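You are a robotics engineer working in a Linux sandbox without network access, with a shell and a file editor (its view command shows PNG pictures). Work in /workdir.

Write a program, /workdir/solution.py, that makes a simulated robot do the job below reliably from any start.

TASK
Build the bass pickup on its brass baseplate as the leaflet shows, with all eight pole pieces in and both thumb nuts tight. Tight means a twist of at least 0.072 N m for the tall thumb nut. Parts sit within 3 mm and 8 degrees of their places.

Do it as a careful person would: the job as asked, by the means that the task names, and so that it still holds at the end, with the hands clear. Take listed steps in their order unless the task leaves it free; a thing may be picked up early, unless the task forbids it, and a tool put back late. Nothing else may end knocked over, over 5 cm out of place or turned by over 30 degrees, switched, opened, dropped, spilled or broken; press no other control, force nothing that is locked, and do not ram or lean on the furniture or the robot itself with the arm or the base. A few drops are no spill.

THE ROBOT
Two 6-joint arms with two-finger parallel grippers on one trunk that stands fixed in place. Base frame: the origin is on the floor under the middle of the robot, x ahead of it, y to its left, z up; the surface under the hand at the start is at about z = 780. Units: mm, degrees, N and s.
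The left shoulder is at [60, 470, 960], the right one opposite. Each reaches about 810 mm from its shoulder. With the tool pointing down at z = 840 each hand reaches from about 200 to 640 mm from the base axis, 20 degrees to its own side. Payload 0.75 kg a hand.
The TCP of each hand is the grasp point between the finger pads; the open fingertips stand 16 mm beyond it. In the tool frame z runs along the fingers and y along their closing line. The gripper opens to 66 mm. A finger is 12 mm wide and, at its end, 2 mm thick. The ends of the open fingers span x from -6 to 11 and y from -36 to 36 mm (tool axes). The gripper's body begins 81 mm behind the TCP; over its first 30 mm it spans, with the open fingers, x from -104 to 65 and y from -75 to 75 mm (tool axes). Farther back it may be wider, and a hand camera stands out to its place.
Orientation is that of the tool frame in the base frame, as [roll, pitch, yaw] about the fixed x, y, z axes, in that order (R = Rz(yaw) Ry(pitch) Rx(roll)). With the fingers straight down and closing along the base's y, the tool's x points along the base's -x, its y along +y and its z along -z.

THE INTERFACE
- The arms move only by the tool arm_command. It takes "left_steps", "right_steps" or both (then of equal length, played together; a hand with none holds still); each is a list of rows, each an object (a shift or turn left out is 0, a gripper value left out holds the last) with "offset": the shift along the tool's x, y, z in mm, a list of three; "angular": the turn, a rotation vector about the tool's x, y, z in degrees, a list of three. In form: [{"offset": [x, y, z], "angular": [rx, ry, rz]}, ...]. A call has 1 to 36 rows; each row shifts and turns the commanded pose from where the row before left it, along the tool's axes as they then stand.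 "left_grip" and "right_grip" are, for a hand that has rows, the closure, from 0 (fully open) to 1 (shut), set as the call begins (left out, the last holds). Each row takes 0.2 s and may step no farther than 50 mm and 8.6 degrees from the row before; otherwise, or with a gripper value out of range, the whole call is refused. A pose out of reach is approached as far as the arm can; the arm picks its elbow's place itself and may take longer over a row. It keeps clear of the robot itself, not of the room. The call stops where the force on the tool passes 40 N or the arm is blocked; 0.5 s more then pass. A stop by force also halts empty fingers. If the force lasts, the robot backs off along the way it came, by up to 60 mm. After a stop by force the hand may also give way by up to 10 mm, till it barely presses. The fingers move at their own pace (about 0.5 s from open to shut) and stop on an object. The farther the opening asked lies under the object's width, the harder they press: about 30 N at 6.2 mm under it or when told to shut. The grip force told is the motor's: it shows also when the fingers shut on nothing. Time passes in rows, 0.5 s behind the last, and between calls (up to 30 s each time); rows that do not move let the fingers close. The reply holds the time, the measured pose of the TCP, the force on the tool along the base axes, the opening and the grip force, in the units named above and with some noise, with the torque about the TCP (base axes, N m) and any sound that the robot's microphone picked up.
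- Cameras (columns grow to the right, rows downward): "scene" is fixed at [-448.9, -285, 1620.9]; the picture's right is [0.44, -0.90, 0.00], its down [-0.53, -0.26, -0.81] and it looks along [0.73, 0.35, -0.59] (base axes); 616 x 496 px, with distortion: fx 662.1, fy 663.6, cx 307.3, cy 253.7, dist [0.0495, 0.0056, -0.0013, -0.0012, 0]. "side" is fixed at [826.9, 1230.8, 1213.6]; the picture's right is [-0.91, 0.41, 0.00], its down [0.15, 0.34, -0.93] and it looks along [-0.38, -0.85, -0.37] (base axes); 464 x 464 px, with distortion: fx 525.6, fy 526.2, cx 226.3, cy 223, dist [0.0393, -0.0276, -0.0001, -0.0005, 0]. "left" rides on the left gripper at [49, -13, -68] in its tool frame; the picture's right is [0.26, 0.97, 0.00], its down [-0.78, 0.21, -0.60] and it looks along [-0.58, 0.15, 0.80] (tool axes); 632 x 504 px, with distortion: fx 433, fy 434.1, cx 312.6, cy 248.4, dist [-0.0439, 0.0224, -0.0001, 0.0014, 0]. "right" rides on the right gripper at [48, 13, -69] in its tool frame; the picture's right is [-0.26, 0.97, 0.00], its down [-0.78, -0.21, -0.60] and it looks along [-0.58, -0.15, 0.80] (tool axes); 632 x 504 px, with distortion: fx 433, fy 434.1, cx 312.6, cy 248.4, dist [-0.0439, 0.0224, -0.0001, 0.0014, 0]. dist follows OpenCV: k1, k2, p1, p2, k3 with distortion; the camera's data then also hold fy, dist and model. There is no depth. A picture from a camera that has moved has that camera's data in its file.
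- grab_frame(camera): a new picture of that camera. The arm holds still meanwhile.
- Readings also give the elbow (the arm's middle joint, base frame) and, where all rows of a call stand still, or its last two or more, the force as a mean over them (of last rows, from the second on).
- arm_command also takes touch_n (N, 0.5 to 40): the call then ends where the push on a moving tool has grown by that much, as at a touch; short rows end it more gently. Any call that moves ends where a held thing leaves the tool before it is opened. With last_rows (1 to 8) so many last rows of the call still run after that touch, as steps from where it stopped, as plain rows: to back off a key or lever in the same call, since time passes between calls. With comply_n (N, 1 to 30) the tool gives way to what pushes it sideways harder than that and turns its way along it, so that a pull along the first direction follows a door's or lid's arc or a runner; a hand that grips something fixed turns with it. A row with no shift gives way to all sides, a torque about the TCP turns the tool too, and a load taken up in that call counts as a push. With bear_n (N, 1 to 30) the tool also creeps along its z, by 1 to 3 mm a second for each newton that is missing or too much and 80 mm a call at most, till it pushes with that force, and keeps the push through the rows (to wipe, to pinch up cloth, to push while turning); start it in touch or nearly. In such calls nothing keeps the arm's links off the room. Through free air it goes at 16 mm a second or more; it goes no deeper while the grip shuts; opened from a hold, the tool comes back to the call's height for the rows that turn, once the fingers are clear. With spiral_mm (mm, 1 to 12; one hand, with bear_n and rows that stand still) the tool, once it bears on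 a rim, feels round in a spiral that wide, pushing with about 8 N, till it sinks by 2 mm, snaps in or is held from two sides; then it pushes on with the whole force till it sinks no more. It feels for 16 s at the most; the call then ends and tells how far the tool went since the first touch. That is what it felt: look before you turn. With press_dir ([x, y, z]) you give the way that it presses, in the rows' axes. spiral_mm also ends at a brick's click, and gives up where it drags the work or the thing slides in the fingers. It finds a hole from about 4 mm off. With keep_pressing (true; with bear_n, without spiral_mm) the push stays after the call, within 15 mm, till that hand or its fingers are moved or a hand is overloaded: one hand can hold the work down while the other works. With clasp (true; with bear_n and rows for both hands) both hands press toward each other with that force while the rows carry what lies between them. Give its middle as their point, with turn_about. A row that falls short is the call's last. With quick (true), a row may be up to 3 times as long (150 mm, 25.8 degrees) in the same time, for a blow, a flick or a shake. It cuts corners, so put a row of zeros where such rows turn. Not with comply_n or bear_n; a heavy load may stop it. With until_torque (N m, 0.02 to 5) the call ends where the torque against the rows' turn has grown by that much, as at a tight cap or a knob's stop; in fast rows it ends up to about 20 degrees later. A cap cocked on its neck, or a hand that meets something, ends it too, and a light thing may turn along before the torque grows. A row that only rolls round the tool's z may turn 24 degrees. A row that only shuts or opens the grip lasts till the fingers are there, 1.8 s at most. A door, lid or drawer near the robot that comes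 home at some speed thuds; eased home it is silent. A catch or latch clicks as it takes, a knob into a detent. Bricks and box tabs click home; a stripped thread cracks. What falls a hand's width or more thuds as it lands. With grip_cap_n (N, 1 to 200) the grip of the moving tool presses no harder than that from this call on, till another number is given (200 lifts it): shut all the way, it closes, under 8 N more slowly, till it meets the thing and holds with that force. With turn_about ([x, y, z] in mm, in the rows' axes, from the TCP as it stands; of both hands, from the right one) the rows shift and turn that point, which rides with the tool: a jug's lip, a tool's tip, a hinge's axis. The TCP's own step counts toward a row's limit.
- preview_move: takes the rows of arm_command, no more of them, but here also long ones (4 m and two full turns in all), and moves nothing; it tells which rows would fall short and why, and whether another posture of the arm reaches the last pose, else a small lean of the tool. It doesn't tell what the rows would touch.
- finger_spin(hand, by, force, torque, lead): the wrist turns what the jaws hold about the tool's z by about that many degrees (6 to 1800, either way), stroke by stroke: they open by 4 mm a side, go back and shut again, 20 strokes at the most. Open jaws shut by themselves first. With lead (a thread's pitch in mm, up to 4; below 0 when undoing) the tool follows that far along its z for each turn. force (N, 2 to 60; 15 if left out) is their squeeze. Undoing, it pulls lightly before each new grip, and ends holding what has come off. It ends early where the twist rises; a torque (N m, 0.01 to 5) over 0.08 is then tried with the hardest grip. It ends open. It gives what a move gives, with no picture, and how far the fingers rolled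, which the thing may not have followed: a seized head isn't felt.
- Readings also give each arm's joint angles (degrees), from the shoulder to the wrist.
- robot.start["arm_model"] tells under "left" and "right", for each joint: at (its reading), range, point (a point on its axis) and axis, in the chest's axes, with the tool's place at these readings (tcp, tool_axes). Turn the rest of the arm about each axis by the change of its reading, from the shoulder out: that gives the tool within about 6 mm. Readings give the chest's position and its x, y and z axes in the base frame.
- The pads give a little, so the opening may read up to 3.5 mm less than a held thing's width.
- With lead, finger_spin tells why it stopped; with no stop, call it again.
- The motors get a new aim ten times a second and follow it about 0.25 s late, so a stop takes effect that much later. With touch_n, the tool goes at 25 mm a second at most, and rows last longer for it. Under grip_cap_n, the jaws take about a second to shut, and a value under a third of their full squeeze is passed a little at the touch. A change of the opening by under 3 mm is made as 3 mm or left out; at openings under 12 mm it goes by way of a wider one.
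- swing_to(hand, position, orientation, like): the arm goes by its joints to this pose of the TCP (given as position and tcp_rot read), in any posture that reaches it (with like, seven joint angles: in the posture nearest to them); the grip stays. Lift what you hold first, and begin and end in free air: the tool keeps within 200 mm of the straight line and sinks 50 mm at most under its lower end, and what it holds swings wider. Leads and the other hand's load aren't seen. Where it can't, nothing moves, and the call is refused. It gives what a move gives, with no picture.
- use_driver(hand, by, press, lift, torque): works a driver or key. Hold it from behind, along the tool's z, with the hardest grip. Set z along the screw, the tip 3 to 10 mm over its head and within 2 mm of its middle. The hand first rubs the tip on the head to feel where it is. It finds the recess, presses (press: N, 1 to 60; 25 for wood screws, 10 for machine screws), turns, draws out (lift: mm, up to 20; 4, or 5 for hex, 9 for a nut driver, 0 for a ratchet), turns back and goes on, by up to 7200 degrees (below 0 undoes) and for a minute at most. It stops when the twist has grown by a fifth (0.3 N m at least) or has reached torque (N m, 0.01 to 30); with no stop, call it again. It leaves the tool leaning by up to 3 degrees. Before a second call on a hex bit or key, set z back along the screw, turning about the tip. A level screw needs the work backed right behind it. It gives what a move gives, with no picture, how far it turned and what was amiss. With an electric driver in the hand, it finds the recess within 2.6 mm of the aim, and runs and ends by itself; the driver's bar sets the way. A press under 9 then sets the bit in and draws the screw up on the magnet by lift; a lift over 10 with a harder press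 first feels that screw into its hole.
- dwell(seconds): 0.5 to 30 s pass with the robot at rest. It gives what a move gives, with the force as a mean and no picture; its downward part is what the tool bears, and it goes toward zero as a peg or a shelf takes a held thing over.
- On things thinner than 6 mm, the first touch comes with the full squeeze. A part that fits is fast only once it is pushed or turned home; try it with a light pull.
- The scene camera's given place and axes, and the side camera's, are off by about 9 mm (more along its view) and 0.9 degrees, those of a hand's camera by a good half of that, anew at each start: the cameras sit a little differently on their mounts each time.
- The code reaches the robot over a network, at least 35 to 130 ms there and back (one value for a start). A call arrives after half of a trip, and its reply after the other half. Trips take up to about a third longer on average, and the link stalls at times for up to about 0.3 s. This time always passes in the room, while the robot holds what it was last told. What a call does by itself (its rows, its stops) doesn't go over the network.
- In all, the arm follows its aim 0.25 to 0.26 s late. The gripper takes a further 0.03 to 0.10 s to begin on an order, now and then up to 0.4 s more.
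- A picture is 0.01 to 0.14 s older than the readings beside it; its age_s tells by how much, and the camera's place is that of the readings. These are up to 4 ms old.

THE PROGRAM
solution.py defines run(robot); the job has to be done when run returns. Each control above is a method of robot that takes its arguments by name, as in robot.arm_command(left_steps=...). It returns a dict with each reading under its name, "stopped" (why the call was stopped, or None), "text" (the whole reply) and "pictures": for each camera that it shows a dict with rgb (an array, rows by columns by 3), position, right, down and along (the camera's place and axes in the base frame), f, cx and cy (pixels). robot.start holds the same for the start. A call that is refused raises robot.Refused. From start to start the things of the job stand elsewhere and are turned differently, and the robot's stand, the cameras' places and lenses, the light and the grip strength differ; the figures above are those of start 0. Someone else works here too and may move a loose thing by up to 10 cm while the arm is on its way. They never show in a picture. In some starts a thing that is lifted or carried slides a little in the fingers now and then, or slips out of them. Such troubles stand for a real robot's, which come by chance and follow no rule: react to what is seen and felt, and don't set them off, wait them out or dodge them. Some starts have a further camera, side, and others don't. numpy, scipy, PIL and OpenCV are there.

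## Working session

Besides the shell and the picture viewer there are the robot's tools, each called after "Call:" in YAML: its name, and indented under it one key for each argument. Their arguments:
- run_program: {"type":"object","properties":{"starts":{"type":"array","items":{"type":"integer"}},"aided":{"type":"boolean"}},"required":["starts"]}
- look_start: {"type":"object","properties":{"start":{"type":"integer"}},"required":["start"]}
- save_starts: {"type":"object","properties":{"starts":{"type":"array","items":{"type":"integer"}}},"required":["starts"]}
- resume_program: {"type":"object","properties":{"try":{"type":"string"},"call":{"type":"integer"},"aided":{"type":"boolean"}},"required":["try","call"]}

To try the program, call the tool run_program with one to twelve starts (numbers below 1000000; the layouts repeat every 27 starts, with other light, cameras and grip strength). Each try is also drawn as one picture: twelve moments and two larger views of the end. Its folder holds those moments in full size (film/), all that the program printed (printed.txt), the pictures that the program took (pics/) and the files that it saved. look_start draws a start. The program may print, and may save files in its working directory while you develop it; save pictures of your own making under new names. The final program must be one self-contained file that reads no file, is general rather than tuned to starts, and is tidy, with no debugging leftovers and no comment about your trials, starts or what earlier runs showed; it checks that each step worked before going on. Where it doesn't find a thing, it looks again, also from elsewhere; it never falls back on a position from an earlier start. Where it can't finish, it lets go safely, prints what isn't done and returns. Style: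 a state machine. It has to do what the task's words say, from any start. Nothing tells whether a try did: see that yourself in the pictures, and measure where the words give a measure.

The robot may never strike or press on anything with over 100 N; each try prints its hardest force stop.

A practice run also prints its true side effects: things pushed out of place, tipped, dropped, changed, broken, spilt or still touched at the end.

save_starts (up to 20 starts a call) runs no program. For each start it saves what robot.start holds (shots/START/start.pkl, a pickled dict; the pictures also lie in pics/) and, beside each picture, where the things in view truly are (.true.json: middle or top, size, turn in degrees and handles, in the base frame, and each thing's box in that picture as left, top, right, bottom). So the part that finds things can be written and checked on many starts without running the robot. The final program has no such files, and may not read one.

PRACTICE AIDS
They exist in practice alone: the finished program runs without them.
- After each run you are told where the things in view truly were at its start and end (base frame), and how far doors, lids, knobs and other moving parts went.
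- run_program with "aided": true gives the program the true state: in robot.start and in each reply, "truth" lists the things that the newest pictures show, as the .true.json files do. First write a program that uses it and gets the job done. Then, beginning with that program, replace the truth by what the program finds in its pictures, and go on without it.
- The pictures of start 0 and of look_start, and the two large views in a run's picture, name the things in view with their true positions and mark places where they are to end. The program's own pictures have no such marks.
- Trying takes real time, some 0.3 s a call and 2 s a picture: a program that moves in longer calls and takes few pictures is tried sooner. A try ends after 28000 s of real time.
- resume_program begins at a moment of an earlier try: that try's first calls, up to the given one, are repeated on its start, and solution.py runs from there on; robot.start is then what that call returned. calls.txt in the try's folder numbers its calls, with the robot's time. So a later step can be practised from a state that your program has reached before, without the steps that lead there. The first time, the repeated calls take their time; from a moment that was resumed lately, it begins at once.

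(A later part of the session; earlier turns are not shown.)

```bash
cd /workdir; cat src/1_geom.py src/2_shapes.py
```

```text
"""Builds the bass pickup: two magnets, two coils, eight pole pieces, the cover, two thumb nuts.

All planning is done in the bench frame: the base frame shifted sideways so that its z axis
goes through the middle of the baseplate. Each arm is calibrated against the work board with
its hand camera, the parts are found by fitting their outlines to the pictures, and a state
machine fetches and fits them one by one, checking each step. Units: mm, degrees, N and s.
"""
import copy

import cv2
import numpy as np
from scipy.spatial import ConvexHull
from scipy.spatial.transform import Rotation


class Setback(Exception):
    """A step did not work; the state machine decides how to go on."""


# ---------------------------------------------------------------- geometry

X, Y, Z = np.eye(3)


def turn(axis, degrees):
    """Rotation matrices about a unit axis."""
    a = np.radians(np.asarray(degrees, float))[..., None, None]
    k = np.cross(np.eye(3), axis)
    return np.eye(3) + np.sin(a) * k + (1 - np.cos(a)) * (k @ k)


def pose(rotation=np.eye(3), position=(0, 0, 0)):
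    """Homogeneous 4 x 4 poses."""
    rotation, position = np.asarray(rotation, float), np.asarray(position, float)
    T = np.zeros(np.broadcast_shapes(rotation.shape[:-2], position.shape[:-1]) + (4, 4))
    T[..., :3, :3], T[..., :3, 3], T[..., 3, 3] = rotation, position, 1
    return T


def shift(x=0.0, y=0.0, z=0.0):
    return pose(position=(x, y, z))


def inverse(T):
    return np.linalg.inv(T)


def carry(T, points):
    """Points (n x 3) taken through one pose or through many."""
    return points @ np.swapaxes(T[..., :3, :3], -1, -2) + T[..., None, :3, 3]


def nudge(T, step):
    """T shifted by step[:3] and turned about its own origin by step[3:], in the outer axes."""
    return pose(Rotation.from_rotvec(step[3:], degrees=True).as_matrix() @ T[..., :3, :3], T[..., :3, 3] + step[:3])


def difference(A, B):
    """The step that nudges A to B."""
    rotation = B[..., :3, :3] @ np.swapaxes(A[..., :3, :3], -1, -2)
    return np.concatenate([B[..., :3, 3] - A[..., :3, 3], Rotation.from_matrix(rotation).as_rotvec(degrees=True)], -1)


def unit(v):
    return v / (np.linalg.norm(v, axis=-1, keepdims=True) + 1e-12)


def angle(a, b):
    return np.degrees(np.arccos(np.clip((unit(a) * unit(b)).sum(-1), -1, 1)))


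def aligning(a, b):
    """The shortest rotation that takes direction a to direction b."""
    return turn(unit(np.cross(a, b)), angle(a, b))


def spread(T, shifts, turns):
    """Information matrix of a pose from its standard deviations along and about the axes of T."""
    axes = np.kron(np.eye(2), T[:3, :3])
    sigma = np.concatenate([np.broadcast_to(shifts, 3), np.broadcast_to(turns, 3)])
    return axes @ np.diag(1.0 / sigma ** 2) @ axes.T


# ---------------------------------------------------------------- shapes

TABLE_Z, BOARD_Z, PLATE_Z, PIN_TOP_Z = 780.0, 792.0, 795.0, 809.0
BOARD = (-130.0, 90.0, -270.0, 270.0)
FRAME = (-31.95, 31.95, -81.55, 81.55)
BLOCK = (-108.0, -27.0, -262.0, -120.0)
ROWS = (-11.5, 11.5)
HOLES = (-28.5, -9.5, 9.5, 28.5)
PIN_Y, STUD_Y = 39.5, 64.0
MAGNET_H, COIL_H, POLE_H, COVER_H, EAR_H, NUT_H = 7.0, 13.0, 20.0, 23.5, 3.5, 22.0
POLE_R, NUT_R, BORE_R, COLLAR_R, COLLAR_H = 4.75, 8.4, 2.73, 5.1, 4.0

# Tones: how the colour changes from the inside of an edge to its outside.
ANY, DARKER, LIGHTER = (0, 0, 0), (-0.4, -0.4, -0.2), (0.4, 0.4, 0.2)
OFF_WOOD, ONTO_WOOD, OFF_BLUE = (-1, 0, 0), (1, 0, 0), (0.7, 0, -0.3)


def rounded(x0, x1, y0, y1, r=0.0):
    """Corners of a rectangle with rounded corners, anticlockwise."""
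    if not r:
        return np.array([(x1, y1), (x0, y1), (x0, y0), (x1, y0)], float)
    arcs = np.radians(90 * np.arange(4)[:, None] + np.linspace(0, 90, 6 if r > 4 else 3))
    return (rounded(x0 + r, x1 - r, y0 + r, y1 - r)[:, None] + r * np.stack([np.cos(arcs), np.sin(arcs)], -1)).reshape(-1, 2)


def circle(r, x=0.0, y=0.0, n=24):
    """Corners of a polygon whose sides touch the circle."""
    a = 2 * np.pi * np.arange(n) / n
    return np.array([x, y]) + r / np.cos(np.pi / n) * np.c_[np.cos(a), np.sin(a)]


def inside(region, points, grown=0.0):
    """Which points lie over a rectangle (x0, x1, y0, y1)."""
    return ((points[..., :2] > np.array(region[0:4:2]) - grown) & (points[..., :2] < np.array(region[1:4:2]) + grown)).all(-1)


def at_height(outline, z):
    return np.c_[outline, np.full(len(outline), float(z))]


class Hull:
    """A convex solid."""

    def __init__(self, corners, grown=0.0):
        self.corners = np.asarray(corners, float)
        self.planes = np.unique(ConvexHull(self.corners).equations.round(4), axis=0) - [0, 0, 0, grown]
        self.low, self.high = self.corners.min(0) - grown, self.corners.max(0) + grown

    def distance(self, points):
        return (points @ self.planes[:, :3].T + self.planes[:, 3]).max(-1)

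    def hides(self, eye, points, margin):
        """Which points the solid, grown by margin, hides from the eye."""
        start = eye[..., None, :] @ self.planes[:, :3].T + self.planes[:, 3] - margin
        rate = (points - eye[..., None, :]) @ self.planes[:, :3].T
        crossing = -start / np.where(np.abs(rate) < 1e-9, 1e-9, rate)
        enter = np.where(rate <= -1e-9, crossing, 0).max(-1, initial=0)
        leave = np.where(rate > -1e-9, crossing, 1).min(-1, initial=1)
        return enter < leave


class Shape:
    """A thing as the cameras see it: convex solids and a table of sample points on its edges.

    A sample lies between two faces. It shows when either face is turned to the eye or, for a
    contour, when just one is. Samples that are not 'exact' are never used to measure a pose.
    Bright steel also has patches (point, normal, area), which mirror either the room or the bench.
    """

    def __init__(self, pitch):
        self.pitch, self.hulls, self.table, self.patches = pitch, [], np.zeros((0, 18)), np.zeros((0, 7))

    def edge(self, a, b, face, side, tone=ANY, contour=False, exact=True):
        a, b = np.array(a, float), np.array(b, float)
        length = np.linalg.norm(b - a)
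        n = max(1, round(length / self.pitch))
        points = a + np.outer((np.arange(n) + 0.5) / n, b - a)
        rest = np.r_[unit(b - a), face, side, tone, length / n, contour, exact]
        self.table = np.vstack([self.table, np.c_[points, np.tile(rest, (n, 1))]])

    def rim(self, outline, z, up, **style):
        """The edge round a level face, which looks up (1) or down (-1)."""
        corners = at_height(outline, z)
        for a, b in zip(corners, np.roll(corners, -1, 0)):
            self.edge(a, b, up * Z, unit(np.cross(b - a, Z)), **style)

    def hole(self, r, x, y, z, up, tone=DARKER, exact=True):
        corners = at_height(circle(r, x, y, 16 if r > 3 else 8), z)
        for a, b in zip(corners, np.roll(corners, -1, 0)):
            self.edge(a, b, up * Z, up * Z + 1e-3 * unit(np.cross(Z, b - a)), tone, exact=exact)

    def solid(self, outline, z0, z1):
        self.hulls.append(Hull(np.vstack([at_height(outline, z0), at_height(outline, z1)])))

    def walls(self, outline, z0, z1, exact=True):
        """The upright contours of a prism."""
        corners = at_height(outline, 0)
        normals = unit(np.cross(np.roll(corners, -1, 0) - corners, Z))
        for corner, before, after in zip(corners, np.roll(normals, 1, 0), normals):
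            self.edge(corner + z0 * Z, corner + z1 * Z, before, after, contour=True, exact=exact)

    def prism(self, outline, z0, z1, exact=True):
        self.solid(outline, z0, z1)
        self.rim(outline, z1, 1, exact=exact)
        self.rim(outline, z0, -1, exact=exact)
        self.walls(outline, z0, z1, exact)

    def steel(self, rings):
        """Patches on a turned part. Each ring is (r0, z0, r1, z1), listed from bottom to top."""
        for r0, z0, r1, z1 in rings:
            area = np.pi * (r0 + r1) * np.hypot(r1 - r0, z1 - z0)
            k = np.arange(round(area / self.pitch ** 2 / 2))
            part, out = ((k + 0.5) / len(k))[:, None], turn(Z, 137.5 * k) @ X
            points = out * np.sqrt(r0 ** 2 + part * (r1 ** 2 - r0 ** 2)) + Z * (z0 + part * (z1 - z0))
            self.patches = np.vstack([self.patches, np.c_[points, unit(out * (z1 - z0) - Z * (r1 - r0)), np.full(len(k), area / len(k))]])

    def showing(self, rows, eye):
        """Which of these rows of the table an eye (or each of many) in the shape's frame sees."""
        sight = eye[..., None, :] - rows[:, :3]
        first, second = (sight * rows[:, 6:9]).sum(-1) > 0, (sight * rows[:, 9:12]).sum(-1) > 0
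        shown = np.where(rows[:, 16] > 0, first != second, first | second)
        for hull in self.hulls:
            shown &= ~hull.hides(eye, rows[:, :3], -0.25)
        return shown

    @property
    def corners(self):
        return np.vstack([hull.corners for hull in self.hulls])


def bench_shape():
    s = Shape(3.0)
    s.solid(rounded(*FRAME), BOARD_Z, PLATE_Z)
    s.rim(rounded(*FRAME), 796, 1, tone=OFF_WOOD)
    s.solid(rounded(*BLOCK), BOARD_Z, 799)
    s.rim(rounded(*BLOCK), 799, 1, tone=OFF_WOOD)
    for x in (-90, -45):
        for y in (-140, -174, -208, -242):
            s.hole(5.1, x, y, 799, 1, OFF_WOOD)
            s.hole(5.1, x, y, BOARD_Z, 1, exact=False)
    for y in (165, 205):
        s.solid(rounded(-115, -40, y - 4, y + 4), BOARD_Z, 798)
        s.rim(rounded(-115, -40, y - 4, y + 4), 798, 1, tone=OFF_WOOD)
        s.rim(rounded(-115, -40, y - 4, y + 4), BOARD_Z, -1, exact=False)
    s.rim(rounded(*FRAME), BOARD_Z, -1, exact=False)
    s.rim(rounded(*BLOCK), BOARD_Z, -1, exact=False)
    s.rim(rounded(-27.3, 27.3, -75.4, 75.4), 795.5, 1, exact=False)
    for x in (-19.2, -3.9, 3.9, 19.2):
        s.prism(rounded(x - 0.75, x + 0.75, -30, 30), PLATE_Z, PLATE_Z + 2, exact=False)
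    for sign in (-1, 1):
        s.prism(circle(2.5, 0, sign * STUD_Y, 8), PLATE_Z, PIN_TOP_Z, exact=False)
        for x in ROWS:
            s.prism(circle(1.5, x, sign * PIN_Y, 6), PLATE_Z, PIN_TOP_Z, exact=False)
    s.pitch = 4.0
    s.solid(rounded(*BOARD), TABLE_Z, BOARD_Z)
    s.rim(rounded(*BOARD), BOARD_Z, 1, tone=OFF_BLUE, contour=True)
    s.rim(rounded(*BOARD), TABLE_Z + 1, -1, tone=OFF_BLUE, contour=True)
    s.rim(rounded(*BOARD), BOARD_Z, 1, exact=False)
    return s


def magnet_shape():
    s = Shape(2.0)
    s.prism(rounded(-37, 37, -6, 6), 0, MAGNET_H)
    return s


def coil_shape():
    s = Shape(2.5)
    flange = rounded(-46, 46, -11, 11, 9)
    s.solid(rounded(-44, 44, -9.5, 9.5, 8), 0, COIL_H)
    for face, inner, up in ((COIL_H, COIL_H - 1.5, 1), (0, 1.5, -1)):
        s.solid(flange, face, inner)
        s.rim(flange, face, up)
        s.rim(flange, inner, -up, exact=False)
        for x in HOLES:
            s.hole(5.05, x, 0, face, up)
        for x in (-PIN_Y, PIN_Y):
            s.hole(1.8, x, 0, face, up)
    return s


def pole_shape():
    s = Shape(1.5)
    s.prism(circle(POLE_R), 0.7, POLE_H - 0.7)
    s.solid(circle(POLE_R - 0.7, n=12), 0, POLE_H)
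    s.rim(circle(POLE_R - 0.7, n=16), POLE_H, 1)
    s.rim(circle(POLE_R - 0.7, n=16), 0, -1)
    s.steel([(0, 0, POLE_R - 0.5, 0), (POLE_R, 0.5, POLE_R, POLE_H - 0.5), (POLE_R - 0.5, POLE_H, 0, POLE_H)])
    return s


def cover_shape():
    s = Shape(3.0)
    s.prism(rounded(-49.7, 49.7, -26, 26, 3), 0, COVER_H)
    s.prism(rounded(-73, 73, -9, 9, 4), 0, EAR_H)
    for x in HOLES:
        for y in ROWS:
            s.hole(5.4, x, y, COVER_H, 1, ANY)
    for x in (-STUD_Y, STUD_Y):
        s.hole(2.7, x, 0, EAR_H, 1, ANY)
    return s


def nut_shape():
    s, flutes = Shape(1.5), circle(NUT_R + 0.5)
    s.solid(circle(NUT_R), COLLAR_H, NUT_H)
    s.rim(circle(NUT_R + 0.1), NUT_H, 1)
    s.rim(flutes, COLLAR_H + 0.5, -1)
    s.walls(flutes, COLLAR_H + 0.5, NUT_H - 0.5)
    s.prism(circle(COLLAR_R), 0, COLLAR_H)
    s.hole(BORE_R, 0, 0, NUT_H, 1, ANY)
    s.hole(BORE_R, 0, 0, 0, -1, ANY)
    s.steel([(BORE_R, 0, COLLAR_R, 0), (COLLAR_R, 0, COLLAR_R, COLLAR_H), (COLLAR_R, COLLAR_H, NUT_R, COLLAR_H),
             (NUT_R, COLLAR_H, NUT_R, NUT_H), (NUT_R, NUT_H, BORE_R, NUT_H)])
    return s


BENCH = bench_shape()

# A finger, for one on the tool's +y side with the jaws shut: the four corners of its tip and of
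# its root (near and far from the camera, inner and outer), and the block that carries it.
PINCH, TIP_WIDTH, FULL_GAP = np.array([3.6, 0.0, 16.0]), 10.4, 66.0
FINGER = np.array([(8.77, 0, 16), (8.77, 0.4, 16), (-1.6, 0, 16), (-1.6, 0.4, 16),
                   (21.1, 5.4, -44), (21.1, 25.6, -44), (-22.1, 5.4, -44), (-22.1, 22, -44)])
KNUCKLE = np.array([(x, y, z) for x in (-27, 27) for y in (0, 24) for z in (-40, -80)], float)


def finger_hulls(gap):
    return [Hull((corners + [0, gap / 2, 0]) * [1, side, 1]) for corners in (FINGER, KNUCKLE) for side in (-1, 1)]


def finger_shape(gap):
    """The edges of both fingers that stand against the background in the hand camera."""
    s = Shape(1.0)
    for side in (-1, 1):
        c = (FINGER + [0, gap / 2, 0]) * [1, side, 1]
        for a, b, out in ((c[0], c[2], Z), (c[1], (c[1] + c[5]) / 2, X + side * Y), (c[2], (c[2] + c[6]) / 2, -X - side * Y)):
            s.edge(a + unit(b - a), b - unit(b - a), X - Z, X - Z + 1e-3 * out, LIGHTER)
    return s


OPEN_FINGERS = finger_hulls(FULL_GAP)
```

```bash
cd /workdir; cat src/3_vision.py src/4_arm.py
```

```text
# ---------------------------------------------------------------- pictures

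BINS = 12


class Trace:
    """Edge samples as one picture shows them: points, pixels, and normals that point outward."""

    def __init__(self, points, pixels, normals, tones, lengths):
        self.points, self.pixels, self.normals, self.tones, self.lengths = points, pixels, normals, tones, lengths

    def __len__(self):
        return len(self.points)

    def bins(self, count=BINS, period=np.pi):
        return np.round(np.arctan2(self.normals[:, 1], self.normals[:, 0]) * count / period).astype(int) % count


class View:
    """A picture, the pose T of its camera, and the fingers in front of it."""

    def __init__(self, picture):
        self.rgb = np.asarray(picture["rgb"])[..., :3]
        self.focal = np.array([picture["f"], picture.get("fy", picture["f"])])
        self.centre = np.array([picture["cx"], picture["cy"]])
        self.lens = np.array(picture.get("dist", np.zeros(5)), float)
        axes = np.array([picture[name] for name in ("right", "down", "along")]).T
        self.T = pose(Rotation.from_matrix(axes).as_matrix(), picture["position"])
        self.image = cv2.GaussianBlur(self.rgb.astype(np.float32), (0, 0), 0.6)
        self.fingers, self.mount = [], np.eye(4)

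    @property
    def eye(self):
        return self.T[:3, 3]

    def depth(self, points):
        return (points - self.eye) @ self.T[:3, 2]

    def project(self, points):
        q = (points - self.eye) @ self.T[:3, :3]
        x, y = (np.clip(q[..., k] / np.maximum(q[..., 2], 1e-3), -1.5, 1.5) for k in (0, 1))
        k1, k2, p1, p2, k3 = self.lens
        r = x * x + y * y
        gain = 1 + r * (k1 + r * (k2 + r * k3))
        bent = [x * gain + 2 * p1 * x * y + p2 * (r + 2 * x * x), y * gain + p1 * (r + 2 * y * y) + 2 * p2 * x * y]
        return np.stack(bent, -1) * self.focal + self.centre

    def within(self, pixels, border=4):
        return ((pixels > border) & (pixels < np.array(self.rgb.shape[1::-1]) - 1 - border)).all(-1)

    def sees(self, points, others=(), margin=0.7):
        """Which points are in the picture and hidden neither by a finger nor by the (shape, pose) pairs."""
        seen = self.within(self.project(points)) & (self.depth(points) > 10)
        tool = self.T @ inverse(self.mount)
        for hulls, T, grown in [(self.fingers, tool, margin)] + [(s.hulls, T, -0.3) for s, T in others]:
            back = inverse(T)
            eye, local = carry(back, self.eye[None])[0], carry(back, points)
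            for hull in hulls:
                seen[seen] = ~hull.hides(eye, local[seen], grown)
        return seen

    def trace(self, shape, T, others=(), exact=True, margin=0.7):
        rows = shape.table[shape.table[:, 17] >= exact]
        rows = rows[self.sees(carry(T, rows[:, :3]), others, margin)]
        rows = rows[shape.showing(rows, carry(inverse(T), self.eye[None])[0])]
        points = carry(T, rows[:, :3])
        pixels = self.project(points)
        along = unit(self.project(points + 0.1 * rows[:, 3:6] @ T[:3, :3].T) - pixels)
        side = rows[:, 9:12] - rows[:, 6:9] * (rows[:, 9:12] * rows[:, 6:9]).sum(1, keepdims=True) / \
            (rows[:, 6:9] ** 2).sum(1, keepdims=True)
        outward = self.project(points + 0.1 * unit(side) @ T[:3, :3].T) - pixels
        normals = along[:, ::-1] * [-1, 1]
        normals *= np.where((normals * outward).sum(1) < 0, -1, 1)[:, None]
        return Trace(points, pixels, normals, rows[:, 12:15], rows[:, 15])

    def nearest_edges(self, trace, reach):
        """For each sample, how far along its normal the picture has an edge (nan: none within reach)."""
        steps = np.arange(-reach - 1, reach + 1.1, 0.5)
        profile = 0
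        for aside in (-1, 0, 1):
            start = trace.pixels + aside * trace.normals[:, ::-1] * [-1, 1]
            grid = (start[:, None] + steps[:, None] * trace.normals[:, None]).astype(np.float32)
            profile = profile + cv2.remap(self.image, grid[..., 0], grid[..., 1], cv2.INTER_CUBIC,
                                          borderMode=cv2.BORDER_REPLICATE) / 3
        slope = profile[:, 2:] - profile[:, :-2]
        power = np.where(trace.tones.any(1)[:, None], (slope * trace.tones[:, None]).sum(2), np.sqrt((slope ** 2).mean(2)))
        before, here, after, steps = power[:, :-2], power[:, 1:-1], power[:, 2:], steps[2:-2]
        merit = np.where((here >= before) & (here > after) & (here > 3), np.sqrt(np.abs(here)) * np.exp(-(steps / reach) ** 2), 0)
        best = (np.arange(len(merit)), merit.argmax(1))
        bend = np.minimum(before[best] - 2 * here[best] + after[best], -1e-6)
        return np.where(merit[best] > 0, steps[best[1]] + 0.25 * (before[best] - after[best]) / bend, np.nan)

    def leverage(self, trace, pivot):
        """Pixels along each normal for a step of the thing: mm along and degrees about the axes."""
        slope = np.stack([((self.project(trace.points + 0.01 * e) - trace.pixels) * trace.normals).sum(1) for e in (X, Y, Z)], 1) * 100
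        return np.c_[slope, np.radians(np.cross(trace.points - pivot, slope))]

    def thin_edges(self):
        """For each pixel on an edge the bin of the edge's direction, and -1 elsewhere."""
        level = 16 * np.sqrt(cv2.GaussianBlur(self.image, (0, 0), 0.6) + 8)
        gx, gy = cv2.Scharr(level, -1, 1, 0) / 32, cv2.Scharr(level, -1, 0, 1) / 32
        direction = 0.5 * np.arctan2(2 * (gx * gy).mean(2), (gx * gx - gy * gy).mean(2))
        size = np.sqrt((gx * gx + gy * gy).mean(2))
        v, u = np.indices(size.shape, np.float32)
        peak = size > 1.8 + 2.5 * np.percentile(size, 30)
        for sign in (-1, 1):
            peak &= size >= cv2.remap(size, u + sign * np.cos(direction), v + sign * np.sin(direction), cv2.INTER_LINEAR)
        return np.where(peak, np.round(direction * BINS / np.pi) % BINS, -1).astype(np.int8)

    def silhouette(self, hulls, T, grown):
        """The pixels that solids at a pose cover, grown by so many pixels."""
        mask = np.zeros(self.rgb.shape[:2], np.uint8)
        for hull in hulls:
            corners = carry(T, hull.corners)
            corners = np.linspace(corners, corners[np.argmax(self.depth(corners))], 8).reshape(-1, 3)
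            corners = corners[self.depth(corners) > 10]
            if len(corners) > 2:
                cv2.fillConvexPoly(mask, cv2.convexHull(np.round(self.project(corners)).astype(np.int32)), 1)
        return cv2.dilate(mask, np.ones((2 * grown + 1,) * 2)) > 0


class Fit:
    """A measured pose, what the pictures tell about it, and how many samples met an edge."""

    def __init__(self, T, information, seen, met):
        self.T, self.information, self.seen, self.met = T, information, seen, met
        self.share = met / max(seen, 1)
        self.merit = met - 0.5 * seen


def fit_pose(views, shape, T, prior, reaches, others=(), expected=None, pivot=None, margin=0.7):
    """Moves a shape until its edges lie on those of the pictures.

    prior is the information about the step from the expected pose, taken about the pivot.
    """
    expected = T if expected is None else expected
    handle = np.eye(4) if pivot is None else inverse(expected) @ shift(*pivot)
    for reach in reaches:
        levers, misses, seen = [np.zeros((0, 6))], [np.zeros(0)], 0
        for view in views:
            trace = view.trace(shape, T, others, margin=margin)
            if len(trace):
                miss = view.nearest_edges(trace, reach)
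                found = np.isfinite(miss)
                levers.append(view.leverage(trace, (T @ handle)[:3, 3])[found])
                misses.append(miss[found])
                seen += len(trace)
        levers, misses = np.vstack(levers), np.concatenate(misses)
        pull, step, noise = prior @ difference(T @ handle, expected @ handle), np.zeros(6), max(reach / 3, 0.6)
        for scale in (2.0, 1.0, 0.7, 0.7):
            weights = 1 / (1 + ((misses - levers @ step) / (scale * noise)) ** 2) / noise ** 2
            information = levers.T @ (levers * weights[:, None])
            step = np.linalg.solve(information + prior, levers.T @ (weights * misses) + pull)
        T = nudge(T @ handle, step) @ inverse(handle)
    return Fit(T, information, seen, int((np.abs(misses - levers @ step) < 1.0).sum()))


def bench_guesses(view, span):
    """Poses of the bench that bring its outline onto the borders between blue and wood."""
    image, trace = view.image, view.trace(BENCH, np.eye(4))
    if len(trace) < 30:
        return []
    warmth = cv2.GaussianBlur(np.clip(warm(image) / 0.06, -1, 1), (0, 0), 1.5)[::2, ::2]
    gx, gy = cv2.Sobel(warmth, -1, 1, 0), cv2.Sobel(warmth, -1, 0, 1)
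    size, pad = np.hypot(gx, gy) + 1e-6, span // 2 + 40
    votes = [np.maximum((gx * np.cos(a) + gy * np.sin(a)) / size, 0) ** 8 * np.minimum(size / 2.5, 1)
             for a in np.arange(24, dtype=np.float32) * np.pi / 12]
    votes = [np.pad(cv2.GaussianBlur(cv2.dilate(v, np.ones((3, 3))), (0, 0), 1), pad) for v in votes]
    bins = (trace.bins(24, 2 * np.pi) + np.where(trace.tones[:, 0] < 0, 12, 0)) % 24
    middle, matches = trace.pixels.mean(0), []
    for roll in (-6, -3, 0, 3, 6):
        for scale in (0.9, 0.95, 1, 1.05, 1.1):
            pixels = (trace.pixels - middle) @ turn(Z, roll)[:2, :2].T * scale + middle
            total = np.zeros((span + 1, span + 1), np.float32)
            for (u, v), b in zip(np.round(pixels / 2).astype(int) + pad - span // 2, bins):
                total += votes[b][v:v + span + 1, u:u + span + 1]
            best = np.unravel_index(total.argmax(), total.shape)
            matches.append((total[best], pixels + 2 * (np.array(best[::-1]) - span // 2)))
    guesses = []
    for _, pixels in sorted(matches, key=lambda m: -m[0])[:6]:
        T = shift(*view.eye)
        for _ in range(3):
            points = carry(T @ shift(*-view.eye), trace.points)
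            now = view.project(points)
            levers = np.vstack([view.leverage(Trace(points, now, np.tile(n, (len(now), 1)), None, None), T[:3, 3]) for n in np.eye(2)])
            damping = spread(T, 12.0, 4.0) * 500
            pull = damping @ difference(T, shift(*view.eye))
            T = nudge(T, np.linalg.solve(levers.T @ levers + damping, levers.T @ (pixels - now).T.ravel() + pull))
        guesses.append(T @ shift(*-view.eye))
    return guesses


def warm(image):
    """Below zero on the blue board, above it on wood and brass."""
    return (image[..., 0] - image[..., 2]) / (image.sum(-1) + 20)


def find_bench(views):
    """Roughly where the baseplate is in the base frame, from the pattern of blue and wood."""
    cell, reach = 5, np.array([150, 300])
    plane = np.stack(np.meshgrid(*[np.arange(-r, r + 1, cell) for r in reach], indexing="ij"), -1)
    pattern = np.where(inside(BOARD, plane) & ~inside(FRAME, plane) & ~inside(BLOCK, plane), -1, 1).astype(np.float32)
    used = (plane[..., 0] < 115).astype(np.float32)
    corner = np.array([240, -340]) - reach
    x, y = np.meshgrid(np.arange(corner[0], 800, cell), np.arange(corner[1], 760, cell), indexing="ij")
    points, total = np.stack([x, y, np.full(x.shape, BOARD_Z)], -1), 0
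    for view in views:
        pixels = view.project(points).astype(np.float32)
        colour = cv2.remap(cv2.GaussianBlur(view.image, (0, 0), 1), pixels[..., 0], pixels[..., 1], cv2.INTER_LINEAR)
        valid = (view.within(pixels) & (view.depth(points) > 50) & (colour.max(-1) > 60)).astype(np.float32)
        value = np.clip(warm(colour), -0.15, 0.25) * valid

        def summed(a, b):
            return cv2.matchTemplate(a, b, cv2.TM_CCORR)

        n = summed(valid, used) + 1
        mean_value, mean_pattern = summed(value, used) / n, summed(valid, pattern * used) / n
        joint = summed(value, pattern * used) / n - mean_value * mean_pattern
        variances = np.maximum(summed(value ** 2, used) / n - mean_value ** 2, 1e-3) * np.maximum(1 - mean_pattern ** 2, 0.3)
        total = total + cv2.GaussianBlur(np.maximum(joint, 0) ** 2 / variances * np.sqrt(n / used.sum()), (0, 0), 2)
    best = np.unravel_index(total.argmax(), total.shape)
    return np.r_[corner + reach + cell * np.array(best), 0.0], total[best]


# ---------------------------------------------------------------- arms

ELBOW, FOREARM, TOOL = np.array([59.55, 0.0, 300.0]), 300.0, 199.7
LOWEST, HIGHEST = np.array([-150, -95, 27, -165, 12, -170]), np.array([150, 66, 170, 165, 121, 170])
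DOWN = np.diag([-1.0, 1.0, -1.0])

# The joints' softness: masses (kg) at elbow, wrist and tool; degrees of sag and of play, fixed and per N m.
MASSES = np.array([0.819, 0.828, 0.343])
SAG, PLAY, PLAY_UNDER_LOAD = np.array([[0, 0.165, 0.11, 1.1, 0.85, 0], [0.2, 0, 0, 0.13, 0.17, 0.17], [0, 0.115, 0.11, 0, 0, 0]])

# What calibration finds, and how large it usually is: the joints' zeros, the place of the
# shoulder relative to the bench, the place of the camera on the hand.
ERROR_SIZES = np.array([0.7, 0.7, 0.7, 2, 2, 2, 20, 20, 4, 0.4, 0.4, 0.7, 3.5, 3.5, 3.5, 0.8, 0.8, 0.8])
UNMODELLED = np.diag(np.repeat([0.25, 0.06], 3) ** 2)


def links(q):
    """Elbow, wrist and tool pose in the shoulder's frame."""
    upper = turn(Z, q[..., 0]) @ turn(Y, q[..., 1])
    fore = upper @ turn(Y, q[..., 2] - 90)
    hand = fore @ turn(X, q[..., 3]) @ turn(Y, q[..., 4]) @ turn(X, q[..., 5]) @ turn(Y, 90)
    elbow = upper @ ELBOW
    wrist = elbow + FOREARM * fore[..., 0]
    return elbow, wrist, pose(hand, wrist + TOOL * hand[..., 2])


def forward(q):
    return links(q)[2]


def backward(T):
    """Joint angles for tool poses in the shoulder's frame, elbow up; nan where there are none."""
    x, y, z = np.moveaxis(T[..., :3, 3] - TOOL * T[..., :3, 2], -1, 0)
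    upper, bend, span = np.linalg.norm(ELBOW), np.arctan2(ELBOW[0], ELBOW[2]), np.sqrt(x * x + y * y + z * z)
    with np.errstate(invalid="ignore"):
        rise = np.arctan2(z, np.hypot(x, y)) + np.arccos((upper ** 2 + span ** 2 - FOREARM ** 2) / (2 * upper * span))
        fold = np.arccos((span ** 2 - upper ** 2 - FOREARM ** 2) / (2 * upper * FOREARM))
    waist, shoulder, elbow = np.degrees([np.arctan2(y, x), np.pi / 2 - rise - bend, fold + bend])
    M = turn(Y, 90 - shoulder - elbow) @ turn(Z, -waist) @ T[..., :3, :3] @ turn(Y, -90)
    wrist = np.degrees([np.arctan2(M[..., 1, 0], -M[..., 2, 0]), np.arccos(np.clip(M[..., 0, 0], -1, 1)),
                        np.arctan2(M[..., 0, 1], M[..., 0, 2])])
    return np.stack([waist, shoulder, elbow, *wrist], -1)


def within_limits(q, margin=0.0):
    return ((q >= LOWEST + margin) & (q <= HIGHEST - margin)).all(-1)


def line(A, B, n):
    """n poses evenly spaced from A to B."""
    return np.array([nudge(A, part * difference(A, B)) for part in np.linspace(0, 1, n)])


def slopes(poses, x):
    """How the poses made by a function of x change with each element of x."""
    here = poses(x)
    return np.stack([difference(here, poses(x + step)) for step in 1e-3 * np.eye(len(x))], -1) * 1e3


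def lag(q, ways):
    """How far weight and friction leave the joints from their commands when they move these ways (1, 0 or -1)."""
    elbow, wrist, tool = links(np.vstack([q, q + 0.01 * np.eye(6)]))
    energy = np.c_[elbow[:, 2], wrist[:, 2], tool[:, 2, 3]] @ MASSES * 9.81e-3
    torque = (energy[0] - energy[1:]) / np.radians(0.01)
    return SAG * torque - ways * (PLAY + PLAY_UNDER_LOAD * np.abs(torque))


class Arm:
    """One arm: its calibration against the bench, and moves that allow for its joints' friction."""

    def __init__(self, robot, hand, origin):
        self.robot, self.hand, self.origin = robot, hand, origin
        self.side = {"left": -1, "right": 1}[hand]
        self.signs = np.array([self.side, 1, 1, self.side, 1, self.side])
        self.shoulder = shift(60, -470 * self.side, 960)
        along = unit(np.array([-48, -12.8 * self.side, 66.8]))
        right = unit(np.cross(along, Z))
        self.nominal_mount = pose(np.c_[right, np.cross(along, right), along], (48, 12.8 * self.side, -69.1))
        self.errors, self.covariance, self.sightings = np.zeros(18), np.diag(ERROR_SIZES ** 2), []
        self.trim, self.first_view = np.eye(4), View(robot.start["pictures"][hand])
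        self.read(robot.start)
        self.lose_aim()

    def read(self, reply):
        """Takes the joint angles from a reply, refined by the tool pose that it tells."""
        def reading(name):
            return np.array(reply[f"{self.hand}_{name}"], float)

        q = reading("joint angles")[[0, 1, 3, 4, 5, 6]] * self.signs
        told = pose(Rotation.from_euler("xyz", reading("tcp_rot"), degrees=True).as_matrix(), reading("position"))
        weights = np.repeat([0.3, 0.9], 3)
        system = np.vstack([slopes(forward, q) * weights[:, None], np.eye(6)])
        miss = np.r_[difference(self.shoulder @ forward(q), told) * weights, np.zeros(6)]
        self.q = q + np.linalg.lstsq(system, miss, rcond=None)[0]
        self.gap, self.reply = float(reading("finger_gap")), reply

    # Where the arm truly is.

    def base(self, errors=None):
        errors = self.errors if errors is None else errors
        return nudge(shift(*-self.origin) @ self.shoulder, errors[6:12])

    @property
    def mount(self):
        return nudge(self.nominal_mount, self.errors[12:])

    def tool(self, q=None):
        return self.trim @ self.base() @ forward((self.q if q is None else q) + self.errors[:6])

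    def joints(self, T):
        return backward(inverse(self.trim @ self.base()) @ T) - self.errors[:6]

    def cameras(self, q, errors):
        """Poses of the camera in the bench frame or, where q is nan, on the tool."""
        tools = self.base(errors) @ forward(np.nan_to_num(q) + errors[:6])
        return np.where(np.isnan(q[..., :1, None]), np.eye(4), tools) @ nudge(self.nominal_mount, errors[12:])

    def doubt(self, q):
        """Covariance of the camera's pose."""
        J = slopes(lambda errors: self.cameras(q, errors), self.errors)
        return J @ self.covariance @ J.T + UNMODELLED

    def calibrate(self):
        q, seen, weights = map(np.array, zip(*self.sightings))
        prior = np.diag(ERROR_SIZES ** -2.0)
        for damping in (1e-4, 0.01, 0.05):
            miss, J = difference(self.cameras(q, self.errors), seen), slopes(lambda e: self.cameras(q, e), self.errors)
            trust = 1 / (1 + damping * np.einsum("ni,nij,nj->n", miss, weights, miss))
            weighted = np.swapaxes(J, 1, 2) @ weights * trust[:, None, None]
            self.covariance = np.linalg.inv(prior + (weighted @ J).sum(0))
            self.errors = self.errors + self.covariance @ ((weighted @ miss[..., None]).sum(0)[:, 0] - prior @ self.errors)

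    def locate(self, view, shape, others=()):
        """Sets a view's pose from the calibration and a fixed shape that it shows; gives the sighting, if any."""
        view.T, view.mount, doubt = self.cameras(view.q, self.errors), self.mount, self.doubt(view.q)
        margin = 1 + 2 * np.sqrt(self.covariance.diagonal()[12:15].max())
        trace = view.trace(shape, np.eye(4), others, margin=margin)
        if len(trace) < 20:
            return None
        levers = view.leverage(trace, view.eye)
        reach = 3 * np.sqrt(((levers @ doubt) * levers).sum(1).mean())
        guesses = [np.eye(4)] + (bench_guesses(view, 2 * int(min(reach, 100) / 2 + 5)) if reach > 9 and shape is BENCH else [])
        reaches = [r for r in (16, 10, 6) if r < 1.5 * reach] + [4, 2.5, 2]
        prior = np.linalg.inv(doubt)
        fit = max((fit_pose([view], shape, T, prior, reaches, others, np.eye(4), view.eye, margin) for T in guesses),
                  key=lambda f: f.merit)
        view.share = fit.share  #dev
        if fit.share < 0.5 or fit.met < 20:
            return None
        expected, view.T = view.T, inverse(fit.T) @ view.T
        information = fit.information + 1e-3 * prior
        alone = nudge(view.T, np.linalg.solve(information, prior @ difference(expected, view.T)))
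        return view.q, alone, np.linalg.inv(np.linalg.inv(information) + UNMODELLED)

    def foresee(self, q):
        """A view with the pose that the camera would have at these joint angles, the fingers open."""
        view = copy.copy(self.first_view)
        view.T, view.mount, view.fingers = self.cameras(q, self.errors), self.mount, OPEN_FINGERS
        return view

    def look(self, others=()):
        """Takes a picture, and learns from it where the arm is."""
        view = View(self.robot.grab_frame(camera=self.hand)["pictures"][self.hand])
        view.q, view.arm, view.fingers = self.q, self, finger_hulls(self.gap)
        sighting = self.locate(view, BENCH, others)
        if sighting:
            self.sightings.append(sighting)
            self.calibrate()
        view.mount, self.trim = self.mount, view.T @ inverse(self.cameras(self.q, self.errors))
        note("view", view, sighting is not None)  #dev
        return view

    def find_fingers(self, views):
        """Learns where the camera is on the hand from pictures that all show the open fingers."""
        view = copy.copy(views[0])
        view.image = np.percentile([v.image for v in views], 70, axis=0).astype(np.float32)
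        view.q, view.fingers = np.full(6, np.nan), []
        sighting = self.locate(view, finger_shape(FULL_GAP))
        if sighting:
            self.sightings.append(sighting)
            self.calibrate()
        return sighting is not None

    # Moves. The aim is the commanded pose in the shoulder's frame; it is only guessed after a stop or a push.

    def lose_aim(self):
        self.aim, self.guessed = forward(self.q - lag(self.q, np.zeros(6))), True

    def send(self, aims, gap=None, **options):
        """Plays commanded poses, a row each or more where they lie far apart. Tells whether all were played."""
        reached, rows = self.aim, []
        for aim in aims:
            step = difference(reached, aim)
            for goal in line(reached, aim, int(max(np.linalg.norm(step[:3]) / 48, np.linalg.norm(step[3:]) / 8.4)) + 2)[1:]:
                step = difference(np.eye(4), inverse(reached) @ goal)
                step = np.r_[step[:3].round(1), step[3:].round(2)]
                rows.append({"offset": step[:3].tolist(), "angular": step[3:].tolist()})
                reached = reached @ nudge(np.eye(4), step)
        if gap is not None:
            options[f"{self.hand}_grip"] = float(np.clip(1 - gap / FULL_GAP, 0, 1))
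        for first in range(0, len(rows), 36):
            self.read(self.robot.arm_command(**{f"{self.hand}_steps": rows[first:first + 36]}, **options))
            if self.reply["stopped"] or "bear_n" in options:
                self.lose_aim()
                return not self.reply["stopped"]
        self.aim = reached
        note("sent", self)  #dev
        return True

    def take_aim(self):
        """The aim; if it is only guessed, the arm is first told to stay where it is."""
        if self.guessed:
            self.lose_aim()
            T = self.shoulder @ self.aim
            self.read(self.robot.swing_to(hand=self.hand, position=T[:3, 3].tolist(),
                                          orientation=Rotation.from_matrix(T[:3, :3]).as_euler("xyz", degrees=True).tolist(),
                                          like=np.insert(backward(self.aim) * self.signs, 2, 0).tolist()))
            self.guessed = False
        return self.aim

    def follow(self, path, pace=40.0, **options):
        """Goes through closely spaced joint angles at about pace mm a row, easing in and out."""
        behind = np.nan_to_num(-backward(self.take_aim()) + self.q)
        poses = forward(path)
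        steps = difference(poses[:-1], poses[1:])
        lengths = np.maximum(np.linalg.norm(steps[:, :3], axis=1) / pace, np.linalg.norm(steps[:, 3:], axis=1) / min(7.8, pace / 2))
        gone = np.r_[0, np.cumsum(lengths + 1e-6)]
        strides = np.r_[0.5, np.ones(int(np.ceil(max(gone[-1] - 1.3, 0)))), 0.55, 0.25]
        knots = np.stack([np.interp(np.cumsum(strides) / strides.sum() * gone[-1], gone, column) for column in path.T], 1)
        ways, before, commands = np.zeros(6), self.q, []
        for knot in knots:
            moving = np.abs(knot - before) > 0.03
            ways, before = np.where(moving, np.sign(knot - before), ways), np.where(moving, knot, before)
            if not commands:
                commands.append(self.q - 0.8 * lag(self.q, ways) - 0.2 * behind)
            commands.append(knot - lag(knot, ways))
        if not self.send(forward(np.array(commands)), **options):
            raise Setback(f"the {self.hand} arm was stopped on its way")
        note("move", self, path[-1], ways, pace)  #dev

    def through(self, poses, pace=12.0, **options):
        """Goes from pose to pose in straight lines."""
        corners = [self.tool(), *poses]
        path = self.joints(np.vstack([corners[:1]] + [line(a, b, 7)[1:] for a, b in zip(corners, corners[1:])]))
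        if not np.isfinite(path).all():
            raise Setback(f"the {self.hand} arm cannot reach along its way")
        self.follow(path, pace, **options)

    def glide(self, shifts, **options):
        """Shifts the aim by each of these vectors (bench axes, from where it is) without turning it."""
        return self.send(pose(self.aim[:3, :3], self.aim[:3, 3] + np.array(shifts) @ self.base()[:3, :3]), **options)

    def misses(self, T, points):
        """From where points of the tool are to where they are at pose T."""
        return carry(T, points) - carry(self.tool(), points)

    def home(self, T, way, tolerance, points=PINCH[None], side=X, tries=4):
        """Brings points of the tool to where they are at pose T, coming along way. Tells how far off they are.

        The joints follow small corrections only while they keep turning the same way. So these are
        made during a run-up, which slants in (from side, if it is free to) to keep the waist turning.
        """
        across = np.cross(Z, T[:3, 3] - self.base()[:3, 3])
        across = unit(across - way * (across @ way)) * (1 if unit(across) @ (way - 0.1 * unit(side)) > 0 else -1)
        axes, handle, bias = np.array([way, across, np.cross(way, across)]), shift(*points.mean(0)), np.zeros(6)

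        def stage(back, aside):
            return shift(*-back * way - aside * across) @ T

        for attempt in range(tries):
            run_up = [nudge(stage(*s) @ handle, bias) @ inverse(handle) for s in ((22, 7), (15, 6), (8, 3))]
            self.through(run_up, 9)
            for back, aside in ((5, 1.3), (2.5, 0.4), (0, 0)):
                miss = axes @ self.misses(stage(back, aside), points).mean(0)
                self.glide([np.array([max(miss[0], 0.8), miss[1] * (miss[1] > 0.25), 0.7 * miss[2]]) @ axes])
            off = np.linalg.norm(self.misses(T, points) @ axes[1:].T, axis=1).max()
            note("home", axes @ self.misses(T, points).mean(0), difference(self.tool(), T)[3:], round(off, 2))  #dev
            if off < tolerance * (1 + attempt / 4):
                break
            bias[3:] += 0.7 * difference(self.tool(), T)[3:]
        return off

    def advance(self, T, way, points=PINCH[None]):
        """A short step along way to pose T."""
        miss = self.misses(T, points).mean(0)
        return self.glide(np.outer([0.6, 1], 0.6 * miss + 0.4 * way * (miss @ way)))

    def feel(self, width, force):
        """Presses down and feels round for a hole."""
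        self.glide(np.zeros((2, 3)), bear_n=force, spiral_mm=width, press_dir=(-self.tool()[2, :3]).round(3).tolist())

    def spin(self, **options):
        self.read(self.robot.finger_spin(hand=self.hand, **options))
        self.lose_aim()

    def grip(self, gap, **options):
        self.glide([np.zeros(3)], gap=gap, **options)
```

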